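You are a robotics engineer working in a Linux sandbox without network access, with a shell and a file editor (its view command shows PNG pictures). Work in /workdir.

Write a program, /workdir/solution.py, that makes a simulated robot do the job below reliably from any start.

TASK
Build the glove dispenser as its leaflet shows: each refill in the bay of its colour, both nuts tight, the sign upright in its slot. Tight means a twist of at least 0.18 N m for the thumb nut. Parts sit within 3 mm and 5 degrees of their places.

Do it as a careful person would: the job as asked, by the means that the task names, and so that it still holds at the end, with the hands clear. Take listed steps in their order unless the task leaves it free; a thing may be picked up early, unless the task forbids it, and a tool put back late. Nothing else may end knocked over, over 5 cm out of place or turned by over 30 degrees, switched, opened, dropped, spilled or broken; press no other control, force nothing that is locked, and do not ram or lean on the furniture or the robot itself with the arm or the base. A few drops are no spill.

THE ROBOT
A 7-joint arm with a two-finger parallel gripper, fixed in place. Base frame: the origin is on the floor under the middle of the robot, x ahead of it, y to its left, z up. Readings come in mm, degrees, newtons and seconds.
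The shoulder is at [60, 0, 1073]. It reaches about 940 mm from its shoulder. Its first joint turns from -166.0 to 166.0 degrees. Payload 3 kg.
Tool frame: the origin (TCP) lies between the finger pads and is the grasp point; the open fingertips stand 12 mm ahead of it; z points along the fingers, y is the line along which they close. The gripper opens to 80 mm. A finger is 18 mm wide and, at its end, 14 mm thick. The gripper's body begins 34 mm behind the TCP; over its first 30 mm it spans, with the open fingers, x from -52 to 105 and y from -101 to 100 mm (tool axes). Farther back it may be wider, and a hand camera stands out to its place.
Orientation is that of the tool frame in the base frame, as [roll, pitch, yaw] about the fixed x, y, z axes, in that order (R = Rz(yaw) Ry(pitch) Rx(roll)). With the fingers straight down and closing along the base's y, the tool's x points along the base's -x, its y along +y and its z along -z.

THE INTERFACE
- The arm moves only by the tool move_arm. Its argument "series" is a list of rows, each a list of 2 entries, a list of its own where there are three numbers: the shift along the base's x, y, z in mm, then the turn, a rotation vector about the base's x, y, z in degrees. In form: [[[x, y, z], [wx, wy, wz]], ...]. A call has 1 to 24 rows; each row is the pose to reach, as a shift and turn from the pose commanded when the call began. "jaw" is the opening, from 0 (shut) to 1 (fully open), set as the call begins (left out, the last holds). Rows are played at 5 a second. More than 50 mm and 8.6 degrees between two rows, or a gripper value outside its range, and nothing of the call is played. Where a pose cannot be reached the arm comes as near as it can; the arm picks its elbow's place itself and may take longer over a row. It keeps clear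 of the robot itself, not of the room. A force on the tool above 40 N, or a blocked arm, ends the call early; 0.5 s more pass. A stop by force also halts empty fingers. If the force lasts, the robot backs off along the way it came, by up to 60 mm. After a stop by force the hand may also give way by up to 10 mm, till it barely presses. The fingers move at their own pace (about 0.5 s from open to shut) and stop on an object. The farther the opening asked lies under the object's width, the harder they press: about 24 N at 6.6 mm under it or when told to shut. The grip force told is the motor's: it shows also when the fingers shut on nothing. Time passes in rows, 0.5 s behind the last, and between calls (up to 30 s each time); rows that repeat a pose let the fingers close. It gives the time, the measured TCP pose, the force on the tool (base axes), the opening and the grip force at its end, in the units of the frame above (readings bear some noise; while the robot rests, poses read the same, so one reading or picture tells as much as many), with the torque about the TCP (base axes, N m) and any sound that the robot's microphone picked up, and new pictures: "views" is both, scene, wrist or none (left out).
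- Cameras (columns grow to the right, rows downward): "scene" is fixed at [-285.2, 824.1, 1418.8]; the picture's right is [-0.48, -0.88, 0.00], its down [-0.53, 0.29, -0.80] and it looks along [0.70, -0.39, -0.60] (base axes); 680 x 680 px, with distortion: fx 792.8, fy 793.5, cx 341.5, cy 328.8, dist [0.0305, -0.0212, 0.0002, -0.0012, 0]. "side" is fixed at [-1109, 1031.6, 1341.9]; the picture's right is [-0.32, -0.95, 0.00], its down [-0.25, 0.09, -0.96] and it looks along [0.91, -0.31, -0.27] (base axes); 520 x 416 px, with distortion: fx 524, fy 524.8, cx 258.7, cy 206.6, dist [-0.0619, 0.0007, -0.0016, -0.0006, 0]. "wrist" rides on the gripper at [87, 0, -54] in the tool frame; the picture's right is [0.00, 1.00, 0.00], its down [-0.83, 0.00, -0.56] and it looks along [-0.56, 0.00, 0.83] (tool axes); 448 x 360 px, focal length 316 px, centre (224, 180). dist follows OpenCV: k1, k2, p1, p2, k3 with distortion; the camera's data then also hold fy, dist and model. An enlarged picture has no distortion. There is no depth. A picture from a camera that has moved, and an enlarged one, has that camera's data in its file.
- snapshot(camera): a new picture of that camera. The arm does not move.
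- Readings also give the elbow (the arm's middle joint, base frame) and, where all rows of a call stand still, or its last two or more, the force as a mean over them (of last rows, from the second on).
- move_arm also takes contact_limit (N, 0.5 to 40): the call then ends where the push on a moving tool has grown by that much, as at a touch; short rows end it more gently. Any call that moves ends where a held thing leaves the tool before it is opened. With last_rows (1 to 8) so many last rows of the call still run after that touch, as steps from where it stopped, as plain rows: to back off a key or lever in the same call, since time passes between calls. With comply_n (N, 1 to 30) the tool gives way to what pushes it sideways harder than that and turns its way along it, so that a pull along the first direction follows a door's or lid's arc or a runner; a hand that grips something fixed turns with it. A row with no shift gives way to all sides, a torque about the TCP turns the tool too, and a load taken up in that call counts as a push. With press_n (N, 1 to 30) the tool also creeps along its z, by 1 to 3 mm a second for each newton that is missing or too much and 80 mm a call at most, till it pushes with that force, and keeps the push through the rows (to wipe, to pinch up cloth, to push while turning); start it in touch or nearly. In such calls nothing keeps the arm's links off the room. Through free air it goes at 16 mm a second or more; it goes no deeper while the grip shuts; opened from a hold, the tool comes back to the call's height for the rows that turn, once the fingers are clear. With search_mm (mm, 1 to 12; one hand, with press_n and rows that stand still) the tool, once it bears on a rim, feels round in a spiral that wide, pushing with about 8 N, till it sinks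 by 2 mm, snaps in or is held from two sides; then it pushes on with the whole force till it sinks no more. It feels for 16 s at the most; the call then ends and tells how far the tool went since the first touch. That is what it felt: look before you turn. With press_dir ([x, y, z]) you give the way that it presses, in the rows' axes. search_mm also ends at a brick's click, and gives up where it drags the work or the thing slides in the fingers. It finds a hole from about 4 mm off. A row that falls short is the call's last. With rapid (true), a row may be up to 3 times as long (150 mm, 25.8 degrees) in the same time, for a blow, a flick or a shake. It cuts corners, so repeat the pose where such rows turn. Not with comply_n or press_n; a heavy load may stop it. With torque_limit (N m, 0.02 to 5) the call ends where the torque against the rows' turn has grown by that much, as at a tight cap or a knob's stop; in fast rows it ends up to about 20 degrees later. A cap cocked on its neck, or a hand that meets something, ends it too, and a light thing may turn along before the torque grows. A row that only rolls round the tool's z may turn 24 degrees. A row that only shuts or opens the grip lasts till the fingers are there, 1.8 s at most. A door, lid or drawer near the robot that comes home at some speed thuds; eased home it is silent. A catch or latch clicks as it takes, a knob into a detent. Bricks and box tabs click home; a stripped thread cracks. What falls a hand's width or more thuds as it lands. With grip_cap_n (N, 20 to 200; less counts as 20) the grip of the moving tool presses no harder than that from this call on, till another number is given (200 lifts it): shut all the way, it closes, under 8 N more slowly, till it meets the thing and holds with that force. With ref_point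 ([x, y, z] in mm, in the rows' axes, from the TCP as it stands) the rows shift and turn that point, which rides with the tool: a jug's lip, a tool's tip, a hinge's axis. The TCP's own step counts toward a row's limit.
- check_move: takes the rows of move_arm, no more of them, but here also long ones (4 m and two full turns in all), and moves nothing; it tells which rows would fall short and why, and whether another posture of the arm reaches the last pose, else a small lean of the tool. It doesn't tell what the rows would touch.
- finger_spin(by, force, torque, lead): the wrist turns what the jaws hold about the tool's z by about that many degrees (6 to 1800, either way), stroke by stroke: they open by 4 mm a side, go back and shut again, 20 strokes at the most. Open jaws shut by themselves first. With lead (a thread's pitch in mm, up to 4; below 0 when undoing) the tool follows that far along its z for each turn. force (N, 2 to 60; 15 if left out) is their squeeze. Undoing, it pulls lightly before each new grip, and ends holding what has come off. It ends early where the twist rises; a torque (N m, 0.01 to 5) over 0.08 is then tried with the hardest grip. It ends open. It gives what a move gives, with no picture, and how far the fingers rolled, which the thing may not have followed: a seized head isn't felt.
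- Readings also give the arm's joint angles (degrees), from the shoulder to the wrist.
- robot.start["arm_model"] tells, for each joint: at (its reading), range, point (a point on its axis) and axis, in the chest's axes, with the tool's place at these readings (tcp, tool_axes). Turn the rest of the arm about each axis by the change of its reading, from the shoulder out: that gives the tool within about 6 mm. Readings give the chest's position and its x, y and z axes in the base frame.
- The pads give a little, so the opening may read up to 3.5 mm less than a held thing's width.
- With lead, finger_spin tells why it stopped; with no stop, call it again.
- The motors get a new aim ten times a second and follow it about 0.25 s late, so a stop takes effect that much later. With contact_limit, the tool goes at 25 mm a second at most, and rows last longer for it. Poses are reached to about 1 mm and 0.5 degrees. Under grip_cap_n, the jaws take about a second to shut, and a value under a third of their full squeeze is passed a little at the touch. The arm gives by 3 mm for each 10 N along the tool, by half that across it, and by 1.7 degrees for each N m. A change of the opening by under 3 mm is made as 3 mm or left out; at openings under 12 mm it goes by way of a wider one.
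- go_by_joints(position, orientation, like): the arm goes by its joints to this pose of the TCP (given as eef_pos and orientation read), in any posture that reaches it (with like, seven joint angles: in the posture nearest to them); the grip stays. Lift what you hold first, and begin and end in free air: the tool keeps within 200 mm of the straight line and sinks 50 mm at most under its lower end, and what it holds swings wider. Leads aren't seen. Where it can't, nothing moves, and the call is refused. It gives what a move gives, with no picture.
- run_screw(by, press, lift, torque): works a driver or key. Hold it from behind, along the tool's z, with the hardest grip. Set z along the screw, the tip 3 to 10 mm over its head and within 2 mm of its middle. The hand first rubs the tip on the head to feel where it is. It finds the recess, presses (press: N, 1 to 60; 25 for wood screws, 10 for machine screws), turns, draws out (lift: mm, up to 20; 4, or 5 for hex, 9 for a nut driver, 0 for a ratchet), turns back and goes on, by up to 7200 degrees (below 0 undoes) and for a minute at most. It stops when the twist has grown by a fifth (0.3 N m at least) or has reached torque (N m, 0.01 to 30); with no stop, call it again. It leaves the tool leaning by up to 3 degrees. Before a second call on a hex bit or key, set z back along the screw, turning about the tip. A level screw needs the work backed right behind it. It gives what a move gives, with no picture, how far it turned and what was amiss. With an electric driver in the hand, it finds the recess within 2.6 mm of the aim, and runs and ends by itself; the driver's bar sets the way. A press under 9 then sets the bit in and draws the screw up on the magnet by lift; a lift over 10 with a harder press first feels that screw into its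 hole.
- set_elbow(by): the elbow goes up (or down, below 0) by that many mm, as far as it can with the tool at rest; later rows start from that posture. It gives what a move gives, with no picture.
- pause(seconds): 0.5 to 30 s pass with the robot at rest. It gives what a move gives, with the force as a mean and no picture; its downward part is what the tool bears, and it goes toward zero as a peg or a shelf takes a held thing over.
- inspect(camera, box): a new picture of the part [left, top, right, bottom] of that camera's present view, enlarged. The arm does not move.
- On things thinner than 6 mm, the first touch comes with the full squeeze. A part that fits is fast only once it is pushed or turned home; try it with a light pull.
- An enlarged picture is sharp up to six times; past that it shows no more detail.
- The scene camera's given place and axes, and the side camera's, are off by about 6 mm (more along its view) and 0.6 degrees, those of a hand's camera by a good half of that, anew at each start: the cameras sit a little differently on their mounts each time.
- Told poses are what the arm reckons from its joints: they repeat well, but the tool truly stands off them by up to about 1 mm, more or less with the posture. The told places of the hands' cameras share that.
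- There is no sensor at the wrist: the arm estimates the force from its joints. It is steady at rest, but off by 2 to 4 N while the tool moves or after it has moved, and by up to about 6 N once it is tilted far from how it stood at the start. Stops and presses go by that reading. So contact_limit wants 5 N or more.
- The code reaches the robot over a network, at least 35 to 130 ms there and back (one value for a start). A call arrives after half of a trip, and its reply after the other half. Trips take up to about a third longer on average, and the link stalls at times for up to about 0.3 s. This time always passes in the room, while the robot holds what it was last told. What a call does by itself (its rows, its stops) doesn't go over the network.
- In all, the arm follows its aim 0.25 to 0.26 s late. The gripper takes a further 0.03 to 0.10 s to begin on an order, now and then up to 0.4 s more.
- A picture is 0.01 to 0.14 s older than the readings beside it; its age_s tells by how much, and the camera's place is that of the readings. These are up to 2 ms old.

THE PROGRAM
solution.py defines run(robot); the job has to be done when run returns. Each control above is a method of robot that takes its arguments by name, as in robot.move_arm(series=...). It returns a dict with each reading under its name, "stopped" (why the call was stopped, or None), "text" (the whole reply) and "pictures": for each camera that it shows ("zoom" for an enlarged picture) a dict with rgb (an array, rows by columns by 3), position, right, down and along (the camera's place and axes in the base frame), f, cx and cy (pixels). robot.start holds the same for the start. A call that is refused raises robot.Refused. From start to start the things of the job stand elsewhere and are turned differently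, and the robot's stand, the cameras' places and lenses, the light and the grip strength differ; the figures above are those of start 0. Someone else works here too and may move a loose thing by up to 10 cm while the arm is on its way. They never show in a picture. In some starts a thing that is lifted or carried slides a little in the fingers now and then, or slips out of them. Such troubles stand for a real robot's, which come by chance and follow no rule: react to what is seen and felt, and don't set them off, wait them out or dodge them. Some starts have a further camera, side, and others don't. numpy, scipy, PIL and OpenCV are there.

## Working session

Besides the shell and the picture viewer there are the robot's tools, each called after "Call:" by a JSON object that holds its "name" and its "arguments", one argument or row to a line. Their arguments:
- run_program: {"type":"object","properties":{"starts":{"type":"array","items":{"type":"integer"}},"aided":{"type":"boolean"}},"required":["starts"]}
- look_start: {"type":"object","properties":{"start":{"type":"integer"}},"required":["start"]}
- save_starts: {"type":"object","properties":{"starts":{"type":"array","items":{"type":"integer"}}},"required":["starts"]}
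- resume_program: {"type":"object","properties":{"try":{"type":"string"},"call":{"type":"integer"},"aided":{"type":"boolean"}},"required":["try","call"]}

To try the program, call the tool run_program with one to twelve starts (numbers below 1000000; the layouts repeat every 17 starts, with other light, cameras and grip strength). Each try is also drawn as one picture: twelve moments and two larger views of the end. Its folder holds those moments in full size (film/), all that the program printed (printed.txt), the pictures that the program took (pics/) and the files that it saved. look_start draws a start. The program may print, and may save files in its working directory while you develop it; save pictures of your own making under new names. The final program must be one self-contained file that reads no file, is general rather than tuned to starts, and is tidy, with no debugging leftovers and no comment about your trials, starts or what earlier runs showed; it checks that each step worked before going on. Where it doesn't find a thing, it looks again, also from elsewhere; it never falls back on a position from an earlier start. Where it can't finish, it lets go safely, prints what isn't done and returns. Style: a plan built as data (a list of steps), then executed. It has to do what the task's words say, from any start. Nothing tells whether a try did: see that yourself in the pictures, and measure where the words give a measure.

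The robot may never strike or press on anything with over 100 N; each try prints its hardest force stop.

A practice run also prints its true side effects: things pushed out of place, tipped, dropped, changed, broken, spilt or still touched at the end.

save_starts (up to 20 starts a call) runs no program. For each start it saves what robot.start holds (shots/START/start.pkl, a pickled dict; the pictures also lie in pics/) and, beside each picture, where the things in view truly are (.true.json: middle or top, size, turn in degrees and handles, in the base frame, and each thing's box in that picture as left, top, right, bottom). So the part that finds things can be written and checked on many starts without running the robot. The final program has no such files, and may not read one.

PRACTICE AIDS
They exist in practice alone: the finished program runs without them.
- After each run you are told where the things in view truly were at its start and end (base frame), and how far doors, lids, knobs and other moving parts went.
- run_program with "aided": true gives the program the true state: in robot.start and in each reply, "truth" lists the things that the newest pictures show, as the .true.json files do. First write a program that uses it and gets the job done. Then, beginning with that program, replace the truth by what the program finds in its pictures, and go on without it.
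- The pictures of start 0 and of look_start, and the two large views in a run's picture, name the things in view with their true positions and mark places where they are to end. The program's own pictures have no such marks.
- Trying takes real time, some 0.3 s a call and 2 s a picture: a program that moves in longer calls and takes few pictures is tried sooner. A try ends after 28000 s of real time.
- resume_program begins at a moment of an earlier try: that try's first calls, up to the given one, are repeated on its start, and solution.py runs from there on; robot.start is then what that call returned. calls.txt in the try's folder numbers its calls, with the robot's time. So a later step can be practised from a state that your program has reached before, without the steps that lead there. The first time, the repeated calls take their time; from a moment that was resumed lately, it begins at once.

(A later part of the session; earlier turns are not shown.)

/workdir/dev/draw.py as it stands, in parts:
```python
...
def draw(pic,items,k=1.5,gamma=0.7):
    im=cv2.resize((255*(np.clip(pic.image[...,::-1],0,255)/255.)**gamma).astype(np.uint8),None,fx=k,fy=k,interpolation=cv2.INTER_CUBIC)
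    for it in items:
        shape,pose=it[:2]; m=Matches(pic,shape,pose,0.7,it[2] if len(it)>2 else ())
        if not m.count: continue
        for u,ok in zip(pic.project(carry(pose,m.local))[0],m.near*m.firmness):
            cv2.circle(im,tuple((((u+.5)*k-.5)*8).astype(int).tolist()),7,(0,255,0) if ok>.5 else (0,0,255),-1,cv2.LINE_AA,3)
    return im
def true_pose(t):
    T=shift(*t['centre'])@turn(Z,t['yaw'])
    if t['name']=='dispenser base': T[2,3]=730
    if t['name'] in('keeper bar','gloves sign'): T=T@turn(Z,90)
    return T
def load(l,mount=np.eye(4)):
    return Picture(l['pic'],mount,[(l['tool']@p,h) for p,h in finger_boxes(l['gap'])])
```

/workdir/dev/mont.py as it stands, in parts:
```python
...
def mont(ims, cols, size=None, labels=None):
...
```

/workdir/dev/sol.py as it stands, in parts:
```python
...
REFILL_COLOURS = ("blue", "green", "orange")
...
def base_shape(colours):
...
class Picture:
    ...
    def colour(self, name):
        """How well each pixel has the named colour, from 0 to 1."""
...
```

```bash
cd /workdir && wc -l dev/src/*.py dev/*.py && cat dev/src/a_geometry.py dev/src/b_shapes.py
```

```text
   97 dev/src/a_geometry.py
  190 dev/src/b_shapes.py
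  290 dev/src/c_vision.py
   72 dev/src/d_arm.py
    6 dev/build.py
   20 dev/draw.py
   44 dev/ex_lib.py
  116 dev/meas.py
   26 dev/meas2.py
   15 dev/meas3.py
   17 dev/mont.py
   23 dev/rect.py
  649 dev/sol.py
   21 dev/t1.py
   17 dev/v1.py
 1603 total
"""Build the glove dispenser: cheeks, refills, keeper bar, thumb nuts, sign.

Lengths are in mm and angles in degrees. A pose is a 4 x 4 matrix in the robot's base frame.
Things are found by fitting their edge models to pictures, chiefly those of the hand camera.
"""
import itertools
from dataclasses import dataclass, field

import cv2
import numpy as np
from scipy.optimize import least_squares
from scipy.spatial.transform import Rotation

X, Y, Z = np.eye(3)


class Trouble(Exception):
    """One attempt at a step has failed; the step may be tried again."""


# ---------------------------------------------------------------- geometry

def shift(x=0.0, y=0.0, z=0.0):
    pose = np.eye(4)
    pose[:3, 3] = x, y, z
    return pose


def turn(axis, angle):
    pose = np.eye(4)
    pose[:3, :3] = Rotation.from_rotvec(np.asarray(axis, float) * angle, degrees=True).as_matrix()
    return pose


def from_twist(twist):
    """The pose of a shift and a rotation vector, given as six numbers."""
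    return shift(*twist[:3]) @ turn(twist[3:], 1.0)


def to_twist(pose):
    return np.r_[pose[:3, 3], Rotation.from_matrix(pose[:3, :3]).as_rotvec(degrees=True)]


def inverse(pose):
    result = np.eye(4)
    result[:3, :3] = pose[:3, :3].T
    result[:3, 3] = -pose[:3, :3].T @ pose[:3, 3]
    return result


def carry(pose, points):
    return np.asarray(points, float) @ pose[:3, :3].T + pose[:3, 3]


def unit(vectors):
    return vectors / (np.linalg.norm(vectors, axis=-1, keepdims=True) + 1e-12)


def wrap(angle):
    return (angle + 180.0) % 360.0 - 180.0


def bearing(vector):
    return float(np.degrees(np.arctan2(vector[1], vector[0])))


def difference(pose, goal):
    """Shift and turn, in base axes, that take a pose to a goal."""
    return np.r_[goal[:3, 3] - pose[:3, 3], to_twist(goal @ inverse(pose))[3:]]


def apart(pose, other):
    """Distance and angle between two poses."""
    step = difference(pose, other)
    return float(np.linalg.norm(step[:3])), float(np.linalg.norm(step[3:]))


def raised(pose, height):
    return shift(z=height) @ pose


def at_height(pose, height):
    return raised(pose, height - pose[2, 3])


DOWN = turn(X, 180)


def hand_pose(position, heading, pitch=0.0):
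    """Fingers down, the camera's side towards the heading; a positive pitch lowers the camera."""
    return shift(*position) @ turn(Z, heading) @ DOWN @ turn(Y, -pitch)


def heading_of(tool):
    return bearing(np.cross(Z, tool[:3, 1]))


# ---------------------------------------------------------------- models of the kit and of the hand

OPENING = 80.0
FINGER_TIP = 12.0                       # how far the fingertips stand ahead of the TCP
PLATE = np.array([120.0, 87.0, 5.0])    # half sizes; the base's origin is the middle of the plate's top
BAY_PITCH = 60.0
LABEL_Y = -75.0
STUD_X, STUD_Y, STUD_TOP = 109.0, 44.0, 97.0
SLOT_Y, SLOT_TOP = 74.5, 16.0
TRAY_FLOOR = 4.0
REFILL_COLOURS = ("blue", "green", "orange")
NONE = np.zeros(3)


class Shape:
    """Edges, colour spots and solid boxes of a thing, in its own frame."""

    def __init__(self, half=NONE, step=2.5):
        self.half = np.array(half, float)
        self.step = step
        self.curves = []
        self.posts = []     # upright cylinders (x, y, radius, bottom, top), seen by their outline
        self.spots = []     # (point, face normal, colour)
        self.solids = []    # (middle, half sizes)
        self._samples = None

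    def curve(self, points, tangents, face, other, dark=NONE, rim=False):
        """An edge between two faces. dark points to its darker side; a rim shows only as an outline."""
        columns = [np.broadcast_to(c, points.shape) for c in (points, unit(tangents), face, other, dark)]
        self.curves.append(np.column_stack(columns + [np.full((len(points), 2), (rim, len(self.curves)))]))

    def line(self, start, end, face, other, dark=NONE, rim=False):
        start, end = np.array(start, float), np.array(end, float)
        count = max(4, int(np.linalg.norm(end - start) / self.step))
        self.curve(np.linspace(start, end, count + 2)[1:-1], end - start, face, other, dark, rim)

    def ring(self, middle, radii, face, wall=False, dark=0):
        """An ellipse on a level face; dark is 1 for a darker inside and -1 for a lighter one."""
        for quarter in range(4):
            angles = (quarter - 0.5 + (np.arange(7) + 0.5) / 7) * np.pi / 2
            out = np.column_stack([np.cos(angles), np.sin(angles), np.zeros(7)])
            scale = np.r_[np.broadcast_to(radii, 2), 0]
            self.curve(middle + out * scale, np.cross(Z, out) * scale, face, out if wall else face, -dark * out)

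    def sides(self, middle, half_x, half_y):
        """The sides of a level rectangle, as start, end and outward direction."""
        for out, along in ((X * half_x, Y * half_y), (Y * half_y, X * half_x)):
            for sign in (1, -1):
                yield middle + sign * out - along, middle + sign * out + along, unit(sign * out)

    def block(self, middle, half, outline=True):
        self.solids.append((np.array(middle, float), np.array(half, float)))
        if not outline:
            return
        for level in (Z, -Z):
            for start, end, out in self.sides(middle + level * half[2], half[0], half[1]):
                self.line(start, end, level, out)
        for a, b in itertools.product((1, -1), repeat=2):
            self.line(middle + half * [a, b, -1], middle + half * [a, b, 1], a * X, b * Y)

    def fence(self, middle, inner, outer, height):
        """A black wall round a rectangle on the plate."""
        for start, end, out in self.sides(middle, *outer):
            self.line(start, end, out, out, dark=Z)
            self.line(start + Z * height, end + Z * height, Z, out, dark=-Z - out, rim=True)
        for start, end, out in self.sides(middle, *inner):
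            self.line(start, end, -out, -out, dark=Z)
            thick = (np.r_[outer, 0] - np.r_[inner, 0]) * abs(out) / 2
            self.block((start + end + Z * height) / 2 + thick * out,
                       np.r_[outer, 0] * (1 - abs(out)) + thick + Z * height / 2, outline=False)

    def paint(self, colour, face, xs, ys, zs):
        self.spots += [(np.array(point, float), face, colour) for point in itertools.product(xs, ys, zs)]

    def samples(self):
        if self._samples is None:
            self._samples = np.vstack(self.curves)
        return self._samples

    def edges_from(self, eye):
        """Points, tangents, dark sides and curve numbers of the edges that face an eye."""
        rows = self.samples()
        sight = unit(eye - rows[:, :3])
        first, second = (rows[:, 6:9] * sight).sum(1), (rows[:, 9:12] * sight).sum(1)
        rows = rows[np.where(rows[:, 15] > 0, (first > 0) & (second < -0.05), np.maximum(first, second) > 0.02)]
        found = [np.column_stack([rows[:, :6], rows[:, 12:15], rows[:, 16]])]
        for number, (x, y, radius, bottom, top) in enumerate(self.posts):
            towards = (eye - [x, y, 0]) * [1, 1, 0]
            sine = radius / max(np.linalg.norm(towards), 1e-6)
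            for side in (0, 1) if sine < 0.5 else ():
                out = unit(towards) * sine + np.cross(Z, unit(towards)) * np.sqrt(1 - sine ** 2) * (2 * side - 1)
                heights = np.linspace(bottom, top, max(5, int((top - bottom) / self.step)))
                rest = np.r_[Z, NONE, len(self.curves) + 2 * number + side]
                found.append(np.array([np.r_[[x, y, z] + out * radius, rest] for z in heights]))
        found = np.vstack(found)
        return found[:, :3], found[:, 3:6], found[:, 6:9], found[:, 9].astype(int)


def base_shape(colours):
    shape = Shape(PLATE, step=4.0)
    shape.block(-Z * PLATE[2], PLATE, outline=False)
    for start, end, out in shape.sides(NONE, PLATE[0] - 0.2, PLATE[1] - 0.2):
        shape.line(start, end, Z, out)
    for x, colour in zip((-BAY_PITCH, 0, BAY_PITCH), colours):
        shape.fence(X * x, (21, 59), (24.5, 62.5), 9.6)
        for start, end, _ in shape.sides(np.array([x, LABEL_Y, 0.8]), 20.1, 9.55):
            shape.line(start, end, Z, Z)
        shape.paint(colour, Z, (x - 15, x + 15), (LABEL_Y - 5, LABEL_Y, LABEL_Y + 5), (0.8,))
    shape.fence(Y * SLOT_Y, (75.5, 2.25), (79.6, 6.25), SLOT_TOP - 1.6)
    for x in (-STUD_X, STUD_X):
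        shape.posts += [(x, STUD_Y, 3.0, 4, 78), (x, STUD_Y, 3.0, 85, 94), (x, -STUD_Y, 3.0, 2, 10)]
        shape.ring(np.array([x, STUD_Y, STUD_TOP]), 2.0, Z)
        shape.block([x, STUD_Y, STUD_TOP / 2], [2.1, 2.1, STUD_TOP / 2], outline=False)
    return shape


def drilled_shape(half, hole_y, colour):
    shape = Shape(half)
    shape.block(NONE, shape.half)
    for sign in (1, -1):
        for y in (hole_y, -hole_y):
            shape.ring(np.array([0, y, sign * half[2]]), 3.8, sign * Z, dark=1)
        shape.paint(colour, sign * Z, (-half[0] / 2, half[0] / 2), np.linspace(-0.8, 0.8, 7) * hole_y, (sign * half[2],))
        shape.paint(colour, sign * X, (sign * half[0],), np.linspace(-0.8, 0.8, 4) * half[1], (-half[2] / 2, half[2] / 2))
        shape.paint(colour, sign * Y, (0,), (sign * half[1],), (-half[2] / 2, 0, half[2] / 2))
    return shape


def refill_shape(colour):
    shape = Shape((20, 58, 36))
    shape.block(NONE, shape.half)
    shape.ring(Z * 36.0, (13.8, 28.1), Z, dark=-1)
    shape.paint(colour, Z, (-14, 0, 14), (-52, -38, 38, 52), (36,))
    shape.paint("white", Z, (-8, 8), (-10, 0, 10), (36,))
    shape.paint(colour, -Z, (-14, 0, 14), (-52, -20, 20, 52), (-36,))
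    for sign in (1, -1):
        shape.paint(colour, sign * X, (sign * 20,), (-54, 54), (-5, 10, 25))
        shape.paint(colour, sign * X, (sign * 20,), (-30, 0, 30), (32,))
        shape.paint(colour, sign * Y, (-17, 17), (sign * 58,), (-30, 0, 30))
    return shape


def nut_shape():
    shape = Shape((13, 13, 7.5))
    shape.block(NONE, np.array([9, 9, 7.5]), outline=False)
    shape.posts.append((0, 0, 13.1, -6, 6))
    for level in (Z, -Z):
        shape.ring(level * 7.2, 12.7, level, wall=True)
        shape.ring(level * 7.5, 3.3, level, dark=1)
        shape.paint("black", level, (-6, 6), (-6, 0, 6), (7.5 * level[2],))
    return shape


def sign_shape():
    shape = Shape((2, 75, 67.5))
    shape.block(NONE, shape.half)
    shape.paint("white", Z, (0,), np.linspace(-70, 70, 8), (67.5,))
    for face in (X, -X):
        shape.line(face * 2 + [0, -75, 27], face * 2 + [0, 75, 27], face, face, dark=Z)
        shape.paint("teal", face, (2 * face[0],), np.linspace(-69, 69, 6), (31, 64))
        shape.paint("white", face, (2 * face[0],), np.linspace(-66, 66, 4), (-20,))
    return shape


def finger_shape(gap):
    """The borders between the black pads and the white fingers, in the tool's frame."""
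    shape = Shape(step=1.0)
    for side in (1, -1):
        corner = np.array([8.75, side * (gap / 2 + 9.0), -9.0])
        shape.line(corner + Z, corner + Z * 17, X, X, dark=-side * Y)
        shape.line(corner - X, corner - X * 14, -Z, -Z, dark=-side * Y)
    return shape


def finger_boxes(gap):
    sections = ((-9, FINGER_TIP, 9, 14.5), (-16, -9, 10, 19), (-23, -16, 10.5, 23.5), (-37, -23, 10.5, 26.5))
    return [(shift(0, side * (gap + thick) / 2, (back + front) / 2), np.array([wide, thick / 2, (front - back) / 2]))
            for back, front, wide, thick in sections for side in (1, -1)]


def hand_boxes(gap):
    """The fingers, body, cameras and wrist, as boxes in the tool's frame."""
    spans = (((-21, 21), (-102, 102), (-130, -35)), ((-53, -21), (-18, 18), (-85, -43)),
             ((72, 106), (-15, 15), (-80, -34)), ((21, 80), (-8, 8), (-105, -66)),
             ((-26, 26), (-90, 90), (-165, -110)))
    boxes = [(shift(*np.mean(span, 1)), np.ptp(span, axis=1) / 2) for span in spans]
    wrist = [(turn(Z, angle) @ shift(z=-180), np.array([44.0, 18.0, 70.0])) for angle in (0, 45, 90, 135)]
    return finger_boxes(gap) + boxes + wrist
```

```bash
cd /workdir && cat dev/src/c_vision.py
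```

```text
# ---------------------------------------------------------------- pictures

HUES = {"orange": (25, 22), "green": (140, 28), "teal": (182, 24), "blue": (222, 24)}


class Picture:
    """An undistorted picture, with its camera's pose and the boxes of the fingers in it."""

    def __init__(self, data, mount=np.eye(4), fingers=()):
        self.told = shift(*data["position"])
        self.told[:3, :3] = Rotation.from_matrix(np.array([data["right"], data["down"], data["along"]]).T).as_matrix()
        self.camera = self.told @ mount
        self.focus, self.middle = data["f"], np.array([data["cx"], data["cy"]]) - 0.5
        self.size = np.array(data["rgb"].shape[1::-1])
        self.fingers = list(fingers)
        self.image = cv2.GaussianBlur(data["rgb"].astype(np.float32), (0, 0), 0.7)
        self.grain = max(0.5, float(np.median(np.abs(self.image[1:] - self.image[:-1]))))
        self._colours = {}

    @property
    def eye(self):
        return self.camera[:3, 3]

    def project(self, points):
        """Pixels and depths of points."""
        local = carry(inverse(self.camera), points)
        depth = np.maximum(local[..., 2], 1e-3)
        return self.middle + self.focus * local[..., :2] / depth[..., None], depth

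    def ray(self, pixel):
        return self.camera[:3, :3] @ np.r_[(pixel - self.middle) / self.focus, 1]

    def shows(self, points, boxes=()):
        """Which points lie within the picture and behind none of the boxes or fingers."""
        pixels, depth = self.project(points)
        free = (depth > 10) & np.all((pixels > 3) & (pixels < self.size - 4), axis=1)
        for pose, half in list(boxes) + self.fingers:
            back = inverse(pose)
            start = carry(back, points)
            way = unit(carry(back, self.eye) - start) + 1e-9
            near, far = (0.1 - half - start) / way, (half - 0.1 - start) / way
            leave = np.maximum(near, far).min(1)
            free &= (leave < np.minimum(near, far).max(1)) | (leave < 0.5)
        return free

    def read(self, layer, pixels):
        pixels = np.atleast_2d(pixels).astype(np.float32)
        pixels = pixels[None] if pixels.ndim == 2 else pixels
        return cv2.remap(layer, pixels, None, cv2.INTER_LINEAR, borderMode=cv2.BORDER_REPLICATE)

    def colour(self, name):
        """How well each pixel has the named colour, from 0 to 1."""
        if not self._colours:
            soft = cv2.GaussianBlur(self.image, (0, 0), 0.8) + 3
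            tint = (soft / soft.mean(2, keepdims=True))[::4, ::4].reshape(-1, 3)
            greyish = tint[np.ptp(tint, axis=1) < 0.3]
            cast = np.median(greyish, 0) if len(greyish) > 0.08 * len(tint) else np.ones(3)
            hue, purity, value = cv2.split(cv2.cvtColor((soft / cast).astype(np.float32), cv2.COLOR_RGB2HSV))
            level = np.median(value)
            for colour, (middle, spread) in HUES.items():
                least = 0.62 if colour == "orange" else 0.3
                self._colours[colour] = ramp(abs(wrap(hue - middle)), spread + 6, spread - 6) * ramp(purity, least, least + 0.12)
            self._colours["grey"] = ramp(purity, 0.36, 0.22)
            self._colours["white"] = self._colours["grey"] * ramp(value, min(0.7 * level, 35), min(1.5 * level, 70))
            self._colours["black"] = ramp(purity, 0.42, 0.27) * ramp(value, 2.2 * level, 1.5 * level)
        return self._colours[name]


def ramp(values, low, high):
    return np.clip((values - low) / (high - low), 0, 1).astype(np.float32)


def boxes_of(shape, pose):
    return [(pose @ shift(*middle), half) for middle, half in shape.solids]


# ---------------------------------------------------------------- fitting a shape to pictures

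@dataclass
class Fit:
    pose: np.ndarray
    support: float = 0.0        # share of the visible edges that the pictures bear out
    colour: float = 0.0         # share of the visible spots that have the right colour
    seen: float = 0.0           # share of the edges facing the camera that are in view
    information: np.ndarray = field(default_factory=lambda: np.eye(6) * 1e-6)

    @property
    def score(self):
        return self.support + 0.5 * self.colour

    def spread(self, point):
        """Expected level error of a point of the thing, given in the base frame."""
        lever = np.cross(np.eye(3), point - self.pose[:3, 3]).T * np.pi / 180
        gain = np.hstack([np.eye(3), lever])[:2]
        return float(np.sqrt(np.trace(gain @ np.linalg.inv(self.information) @ gain.T)))


class Matches:
    """For the visible edge points of a posed shape, the nearest strong edge in a picture."""

    def __init__(self, picture, shape, pose, radius, boxes):
        local, tangents, dark, curves = shape.edges_from(carry(inverse(pose), picture.eye))
        points = carry(pose, local)
        pixels, depth = picture.project(points)
        along = picture.project(carry(pose, local + tangents * 0.1))[0] - pixels
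        stretch = np.linalg.norm(along, axis=1) * 10
        keep = picture.shows(points, list(boxes) + boxes_of(shape, pose)) & (stretch * depth > 0.15 * picture.focus)
        self.picture, self.seen = picture, keep.mean() if len(keep) else 0.0
        self.local, self.count = local[keep], int(keep.sum())
        if not self.count:
            return
        pixels, along, curves = pixels[keep], unit(along[keep]), curves[keep]
        self.normal = along[:, ::-1] * [-1, 1]
        self.scale = picture.focus / depth[keep]
        darker = np.sign(((picture.project(carry(pose, local + dark * 0.1))[0][keep] - pixels) * self.normal).sum(1))
        self.window = np.clip(radius * self.scale, 1.6, 60)
        offset, strength = self.search(pixels, along, darker)
        self.target = pixels + offset[:, None] * self.normal
        self.firmness = ramp(strength, 1.5 * picture.grain, 5 * picture.grain)
        self.share = np.minimum(1, 4 / np.bincount(curves)[curves])
        self.length = np.sqrt(self.share) * np.minimum(1, stretch[keep] / self.scale)
        self.near = abs(offset) < np.maximum(0.9, 0.5 * self.scale)

    def search(self, pixels, along, darker):
        steps = np.arange(-np.ceil(self.window.max()) - 1, np.ceil(self.window.max()) + 1.1, 0.5)
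        line = pixels[:, None] + steps[None, :, None] * self.normal[:, None]
        profile = sum(self.picture.read(self.picture.image, line + k * along[:, None]) for k in (-1.3, 0, 1.3)) / 3
        slope = profile[:, 2:] - profile[:, :-2]
        strength = np.where(darker[:, None] * slope.sum(2) > 0, 0, np.sqrt((slope ** 2).mean(2)))
        before, here, after = strength[:, :-2], strength[:, 1:-1], strength[:, 2:]
        distance = steps[2:-2] / self.window[:, None]
        peaks = (here >= before) & (here > after) & (abs(distance) <= 1)
        best = np.arange(len(pixels)), np.argmax(peaks * np.sqrt(here) * np.exp(-0.5 * distance ** 2), axis=1)
        bend = np.minimum(before[best] - 2 * here[best] + after[best], -1e-6)
        offset = steps[2:-2][best[1]] + np.clip(0.25 * (before[best] - after[best]) / bend, -0.5, 0.5)
        return offset, here[best] * peaks[best]

    def equations(self, pose):
        """Weighted Jacobian and residuals for a shift and a turn about the thing's origin."""
        points = carry(pose, self.local)
        pixels, depth = self.picture.project(points)
        residual = ((pixels - self.target) * self.normal).sum(1)
        inward = -((pixels - self.picture.middle) * self.normal).sum(1)
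        gradient = np.column_stack([self.normal * self.picture.focus, inward]) / depth[:, None]
        gradient = gradient @ self.picture.camera[:3, :3].T
        jacobian = np.hstack([gradient, np.cross(points - pose[:3, 3], gradient) * np.pi / 180])
        robust = 1 / (1 + (residual / (0.3 * self.window)) ** 2) ** 2
        weight = np.sqrt(robust * self.firmness * self.share) / np.hypot(0.45, 0.15 * self.scale)
        return jacobian * weight[:, None], residual * weight


def colour_agreement(pictures, shape, pose, boxes):
    if not shape.spots:
        return 1.0
    points = carry(pose, [spot[0] for spot in shape.spots])
    faces = np.array([spot[1] for spot in shape.spots]) @ pose[:3, :3].T
    names = np.array([spot[2] for spot in shape.spots])
    votes = {}
    for picture in pictures:
        shown = picture.shows(points, list(boxes) + boxes_of(shape, pose))
        shown &= (unit(picture.eye - points) * faces).sum(1) > 0.2
        for name in set(names[shown]):
            pixels = picture.project(points[shown & (names == name)])[0]
            votes.setdefault(name, []).extend(picture.read(picture.colour(name), pixels)[0])
    return float(np.mean([np.mean(vote) for vote in votes.values()])) if votes else 0.5


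def fit_shape(pictures, shape, guess, slack, boxes=(), radii=(4, 2.5, 1.5, 0.9, 0.7), axes=np.eye(3), anchor=None):
    """Refine a pose. slack is how far it may leave the anchor, in shifts and turns along the axes."""
    pose, anchor = guess.copy(), guess if anchor is None else anchor
    prior = np.kron(np.eye(2), axes.T) / np.array(slack, float)[:, None]
    for radius in radii:
        matches = [m for m in (Matches(p, shape, pose, radius, boxes) for p in pictures) if m.count]
        if sum(m.count for m in matches) < 12:
            return Fit(guess)
        for _ in range(3):
            rows = [m.equations(pose) for m in matches] + [(prior, prior @ difference(anchor, pose))]
            jacobian, residual = np.vstack([r[0] for r in rows]), np.concatenate([r[1] for r in rows])
            information = jacobian.T @ jacobian
            step = -np.linalg.solve(information, jacobian.T @ residual)
            position = pose[:3, 3] + step[:3]
            pose = turn(step[3:], 1.0) @ pose
            pose[:3, 3] = position
    support = sum((m.length * m.near * m.firmness).sum() for m in matches) / sum(m.length.sum() for m in matches)
    return Fit(pose, float(support), colour_agreement(pictures, shape, pose, boxes),
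               max(m.seen for m in matches), information)


# ---------------------------------------------------------------- searching a picture

def label_rows(picture):
    """Guesses of the base's pose and of its bays' colours, from three coloured labels in a row."""
    blobs = []
    for colour in REFILL_COLOURS:
        mask = cv2.morphologyEx((picture.colour(colour) > 0.4).astype(np.uint8), cv2.MORPH_CLOSE, np.ones((3, 3)))
        hulls = [cv2.convexHull(c)[:, 0] for c in cv2.findContours(mask, cv2.RETR_EXTERNAL, cv2.CHAIN_APPROX_SIMPLE)[0]]
        rays = [np.array([picture.ray(p) for p in hull]) for hull in hulls if cv2.contourArea(hull) > 15]
        moments = [cv2.moments((r[:, :2] / -r[:, 2:] * 1000).astype(np.float32)) for r in rays if r[:, 2].max() < -0.1]
        blobs.append([(colour, np.array([m["m10"], m["m01"]]) / m["m00"] / 1000, m["m00"] / 1e6) for m in moments])
    for trio in itertools.product(*blobs):
        for left, middle, right in itertools.permutations(trio):
            drop = 2 * BAY_PITCH / max(np.linalg.norm(right[1] - left[1]), 1e-6)
            if (drop < 1500 and np.linalg.norm(left[1] + right[1] - 2 * middle[1]) * drop < 16
                    and all(150 < blob[2] * drop ** 2 < 1200 for blob in trio)):
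                row = picture.eye + np.r_[(left[1] + middle[1] + right[1]) / 3, -1] * drop
                pose = shift(*row) @ turn(Z, bearing(right[1] - left[1])) @ shift(0, -LABEL_Y, -0.8)
                yield pose, (left[0], middle[0], right[0])


class TopView:
    """A picture laid flat on level planes over a square of the table, as layers of edges and colours."""

    def __init__(self, picture, middle, half, cell):
        self.picture, self.cell = picture, cell
        steps = np.arange(-half, half + cell, cell)
        self.grid = np.dstack(np.meshgrid(middle[0] + steps, middle[1] + steps))
        self.layers = {}

    def layer(self, height, name):
        if (height, name) not in self.layers:
            pixels, depth = self.picture.project(np.dstack([self.grid, np.full(self.grid.shape[:2], height)]))
            inside = ((depth > 10) & np.all((pixels > 1) & (pixels < self.picture.size - 2), axis=2)).astype(np.float32)
            pixels = np.clip(pixels, -1, 2000)
            if name == "edges":
                blur = max(0.3, 0.45 * self.cell * self.picture.focus / max(self.picture.eye[2] - height, 50))
                flat = np.sqrt(self.picture.read(cv2.GaussianBlur(self.picture.image, (0, 0), blur), pixels))
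                gx, gy = cv2.Sobel(flat, -1, 1, 0), cv2.Sobel(flat, -1, 0, 1)
                power = (gx ** 2 + gy ** 2).mean(2) + 4.0
                layers = [(gx ** 2 - gy ** 2).mean(2) / power, 2 * (gx * gy).mean(2) / power,
                          gx.mean(2) / np.sqrt(power), gy.mean(2) / np.sqrt(power)]
            else:
                layers = [self.picture.read(self.picture.colour(name), pixels)]
            self.layers[height, name] = [layer * inside for layer in layers]
        return self.layers[height, name]

    def scores(self, terms, angle, margin):
        """The sum of the terms with the thing turned by an angle, for each place of its origin."""
        spin = turn(Z, angle)
        size = len(self.grid) - 2 * margin
        total = np.zeros((size, size), np.float32)
        for point, name, normal, signed, weight in terms:
            column, row = np.rint(carry(spin, point)[:2] / self.cell).astype(int) + margin
            nx, ny = spin[:2, :2] @ normal[:2]
            gains = (1,) if name != "edges" else (0, 0, nx, ny) if signed else (nx * nx - ny * ny, 2 * nx * ny)
            for gain, layer in zip(gains, self.layer(round(point[2]), name)):
                if gain:
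                    total += layer[row:row + size, column:column + size] * np.float32(gain * weight)
        return total


def search_terms(shape, rest, cell):
    """What shows from above of a thing at rest: (point, layer, edge normal, whether signed, weight)."""
    rows, up = shape.samples(), rest[2, :3]
    rows = rows[(np.maximum(rows[:, 6:9] @ up, rows[:, 9:12] @ up) > 0.9) & (abs(rows[:, 3:6] @ up) < 0.3)]
    curves = [rows[rows[:, 16] == number] for number in np.unique(rows[:, 16])]
    terms = []
    for curve in curves:
        count = int(np.clip(np.linalg.norm(curve[-1, :3] - curve[0, :3]) / (3 * cell) + 1, 2, 12))
        for row in curve[((np.arange(count) + 0.5) * len(curve) / count).astype(int)]:
            normal = np.cross(Z, rest[:3, :3] @ row[3:6])
            darker = np.sign(normal @ rest[:3, :3] @ row[12:15])
            terms.append([carry(rest, row[:3]), "edges", normal * (-darker or 1), bool(darker), count ** -0.5])
    total = sum(term[4] for term in terms)
    terms = [term[:4] + [term[4] / total] for term in terms]
    spots = [spot for spot in shape.spots if spot[1] @ up > 0.9 or (spot[2] == "teal" and spot[1] @ up > -0.5)]
    return terms + [[carry(rest, point), colour, NONE, False, 0.8 / len(spots)] for point, _, colour in spots]


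def search_picture(picture, shape, rest, middle, reach, period, count):
    """The likeliest poses within reach of the middle, for a thing resting as in the given pose."""
    extent = np.linalg.norm((abs(rest[:3, :3]) @ shape.half)[:2])
    cell = 1.5 if extent < 30 else 2.5
    margin = int(extent / cell) + 2
    view = TopView(picture, middle, reach + margin * cell, cell)
    terms = search_terms(shape, rest, cell)
    angles = np.linspace(0, period, max(1, int(np.radians(period) * extent / (2.2 * cell))), endpoint=False)
    best, best_angle = -np.inf, 0
    for angle in angles:
        scores = view.scores(terms, angle, margin)
        best, best_angle = np.maximum(best, scores), np.where(scores > best, angle, best_angle)
    poses = []
    for _ in range(count):
        row, column = np.unravel_index(np.argmax(best), best.shape)
        if best[row, column] < 0.55:
            break
        poses.append(shift(*view.grid[row + margin, column + margin]) @ turn(Z, best_angle[row, column]) @ rest)
        cv2.circle(best, (int(column), int(row)), int(14 / cell), 0, -1)
    return poses
```

```bash
cd /workdir && cat dev/src/d_arm.py dev/draw.py dev/v1.py dev/mont.py dev/build.py; ls dev runs
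```

```text
# ---------------------------------------------------------------- the arm

class Arm:
    """Absolute moves, on top of the robot's relative rows."""

    def __init__(self, robot):
        self.robot = robot
        self.note(robot.start)
        model = robot.start["arm_model"]
        shoulder, elbow, wrist = (np.array(model["point"][k]) for k in (1, 3, 5))
        lever = np.array(model["tcp"]) - wrist
        self.shoulder = np.array(robot.start["chest position"]) + shoulder
        self.span = np.linalg.norm(elbow - shoulder) + np.linalg.norm(wrist - elbow)
        self.wrist_back = lever @ np.array(model["tool_axes"])[:, 2]
        self.wrist_side = np.sqrt(lever @ lever - self.wrist_back ** 2)
        self.roll_range = model["range"][6]

    def note(self, reply):
        self.reply = reply
        self.pose = shift(*reply["eef_pos"])
        self.pose[:3, :3] = Rotation.from_euler("xyz", reply["orientation"], degrees=True).as_matrix()
        self.gap = reply["finger_gap"]
        self.force = np.array(reply["contact_force"])
        self.joints = reply["joint angles"]
        return reply

    def posture(self, tool):
        """Reach to spare and the last joint's angle for a tool pose, with the elbow up."""
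        arm = carry(inverse(tool), self.shoulder) + Z * self.wrist_back
        spare = self.span - np.hypot(np.hypot(arm[0], arm[1]) - self.wrist_side, arm[2])
        middle = np.mean(self.roll_range)
        return spare, wrap(-bearing(arm) - middle) + middle

    def roll_margin(self, tool):
        roll = self.posture(tool)[1]
        return min(roll - self.roll_range[0], self.roll_range[1] - roll)

    def path(self, goal, step, swing):
        """Poses along the straight line, rolling the way round that the last joint allows."""
        start = self.pose
        about = heading_of(goal) - heading_of(start)
        wanted = (wrap(bearing(goal[:3, 3] - self.shoulder) - bearing(start[:3, 3] - self.shoulder))
                  - self.posture(goal)[1] + self.posture(start)[1])
        about = wanted + wrap(about - wanted) if abs(wrap(about)) > 20 else wrap(about)
        rest = difference(start, turn(Z, -about) @ goal)[3:]
        travel = goal[:3, 3] - start[:3, 3]
        count = int(max(1, np.ceil(np.linalg.norm(travel) / step),
                        np.ceil(np.hypot(about, np.linalg.norm(rest)) / swing)))
        poses = []
        for share in np.arange(1, count + 1) / count:
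            pose = turn(Z, about * share) @ turn(rest, share) @ start
            pose[:3, 3] = start[:3, 3] + travel * share
            poses.append(pose)
        return poses

    def move(self, goal, step=40.0, swing=7.5, gap=None, **options):
        """Move straight to the goal. Gives the reason of a stop, or None."""
        if gap is not None:
            options["jaw"] = float(np.clip(gap / OPENING, 0, 1))
        poses, origin = self.path(goal, step, swing), self.pose
        per_call = min(24, int(170 / swing))
        for first in range(0, len(poses), per_call):
            steps = [difference(origin, pose) for pose in poses[first:first + per_call]]
            self.note(self.robot.move_arm(series=[[s[:3].tolist(), s[3:].tolist()] for s in steps], **options))
            if self.reply["stopped"]:
                return self.reply["stopped"]
            origin = poses[first:first + per_call][-1]
            if apart(self.pose, origin)[0] > 15:
                break
        return None


import sys; sys.path.insert(0,'/workdir/dev')
from sol import *
from mont import mont
import pickle,time
np.set_printoptions(precision=2,suppress=True,linewidth=200)
def draw(pic,items,k=1.5,gamma=0.7):
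    im=cv2.resize((255*(np.clip(pic.image[...,::-1],0,255)/255.)**gamma).astype(np.uint8),None,fx=k,fy=k,interpolation=cv2.INTER_CUBIC)
    for it in items:
        shape,pose=it[:2]; m=Matches(pic,shape,pose,0.7,it[2] if len(it)>2 else ())
        if not m.count: continue
        for u,ok in zip(pic.project(carry(pose,m.local))[0],m.near*m.firmness):
            cv2.circle(im,tuple((((u+.5)*k-.5)*8).astype(int).tolist()),7,(0,255,0) if ok>.5 else (0,0,255),-1,cv2.LINE_AA,3)
    return im
def true_pose(t):
    T=shift(*t['centre'])@turn(Z,t['yaw'])
    if t['name']=='dispenser base': T[2,3]=730
    if t['name'] in('keeper bar','gloves sign'): T=T@turn(Z,90)
    return T
def load(l,mount=np.eye(4)):
    return Picture(l['pic'],mount,[(l['tool']@p,h) for p,h in finger_boxes(l['gap'])])
from draw import *
for s in (0,1,2,3,4,5,7,8,9):
    L=pickle.load(open(f'runs/009_start{s}/log.pkl','rb'))
    tp=[true_pose(t) for l in L for t in l['truth'] if t['name']=='dispenser base'][0]
    for i,l in enumerate(L):
        if l['tag']=='finger' or i<2: continue
        p=load(l); t=time.time(); F=[]
        for g,c in label_rows(p):
            F.append((fit_shape([p],base_shape(c),g,(20,20,30,1,1,10),radii=(6,4,2.5,1.5,.9,.7)),c))
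        F.sort(key=lambda f:-f[0].score)
        if F: f=F[0][0]; print(s,i,len(F),F[0][1][0],np.array([f.support,f.colour,f.seen]),difference(tp,f.pose),np.array([F[1][0].support,F[1][0].colour]),round(time.time()-t,1))
        else: print(s,i,'none')
for s in range(17):
    d=pickle.load(open(f'shots/{s}/start.pkl','rb')); p=Picture(d['pictures']['scene'])
    import json; tp=[true_pose(t) for t in json.load(open(f'shots/{s}/pics/000_scene.true.json'))['things'] if t['name']=='dispenser base'][0]
    F=sorted([fit_shape([p],base_shape(c),g,(20,20,30,1,1,10),radii=(6,4,2.5,1.5,.9,.7)) for g,c in label_rows(p)],key=lambda f:-f.score)
    print('scene',s,len(F),*( (np.array([F[0].support,F[0].colour,F[1].support,F[1].colour]),difference(tp,F[0].pose)) if F else ()))
import sys, cv2, numpy as np
def mont(ims, cols, size=None, labels=None):
    out=[]
    for i,im in enumerate(ims):
        if size: im=cv2.resize(im,size,interpolation=cv2.INTER_AREA if im.shape[1]>size[0] else cv2.INTER_CUBIC)
        im=im.copy()
        if labels: cv2.putText(im,str(labels[i]),(4,16),0,0.55,(0,255,255),2)
        out.append(im)
    h=max(i.shape[0] for i in out); w=max(i.shape[1] for i in out)
    rows=(len(out)+cols-1)//cols
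    M=np.zeros((rows*h,cols*w,3),np.uint8)
    for i,im in enumerate(out):
        M[(i//cols)*h:(i//cols)*h+im.shape[0],(i%cols)*w:(i%cols)*w+im.shape[1]]=im
    return M
if __name__=='__main__':
    out,cols=sys.argv[1],int(sys.argv[2]); fs=sys.argv[3:]
    cv2.imwrite(out,mont([cv2.imread(f) for f in fs],cols,labels=[f.split('/')[-1][:-4] for f in fs]))
import sys,glob
parts=sorted(glob.glob('/workdir/dev/src/*.py'))
src=''.join(open(p).read() for p in parts)
for extra in sys.argv[1:]: src+='\n\n'+open(extra).read()
open('/workdir/solution.py','w').write(src)
open('/workdir/dev/sol.py','w').write(''.join(open(p).read() for p in parts))
dev:
build.py
draw.py
ex_lib.py
meas.py
meas2.py
meas3.py
mont.py
rect.py
sol.py
src
t1.py
v1.py

runs:
002_start6
003_start6
004_start6
005_start6
006_start3
007_start3
008_start3
009_start0
009_start1
009_start2
009_start3
009_start4
009_start5
009_start7
009_start8
009_start9
```

```bash
cd /workdir && mkdir -p v && cat > dev/v2.py <<'E'
from draw import *
ims=[]
for s,i in ((0,2),(1,5),(3,7),(5,8)):
    L=pickle.load(open(f'runs/009_start{s}/log.pkl','rb'))
    tp=[true_pose(t) for l in L for t in l['truth'] if t['name']=='dispenser base'][0]
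    p=load(L[i])
    ims.append(draw(p,[(base_shape(REFILL_COLOURS),tp)],k=1.2))
    m=np.dstack([p.colour('blue'),p.colour('green'),p.colour('orange')])
    ims.append(cv2.resize((m*255).astype(np.uint8),None,fx=1.2,fy=1.2))
cv2.imwrite('v/a.png',mont(ims,4))
E
python dev/build.py && python dev/v2.py
```

```text
(no output)
```

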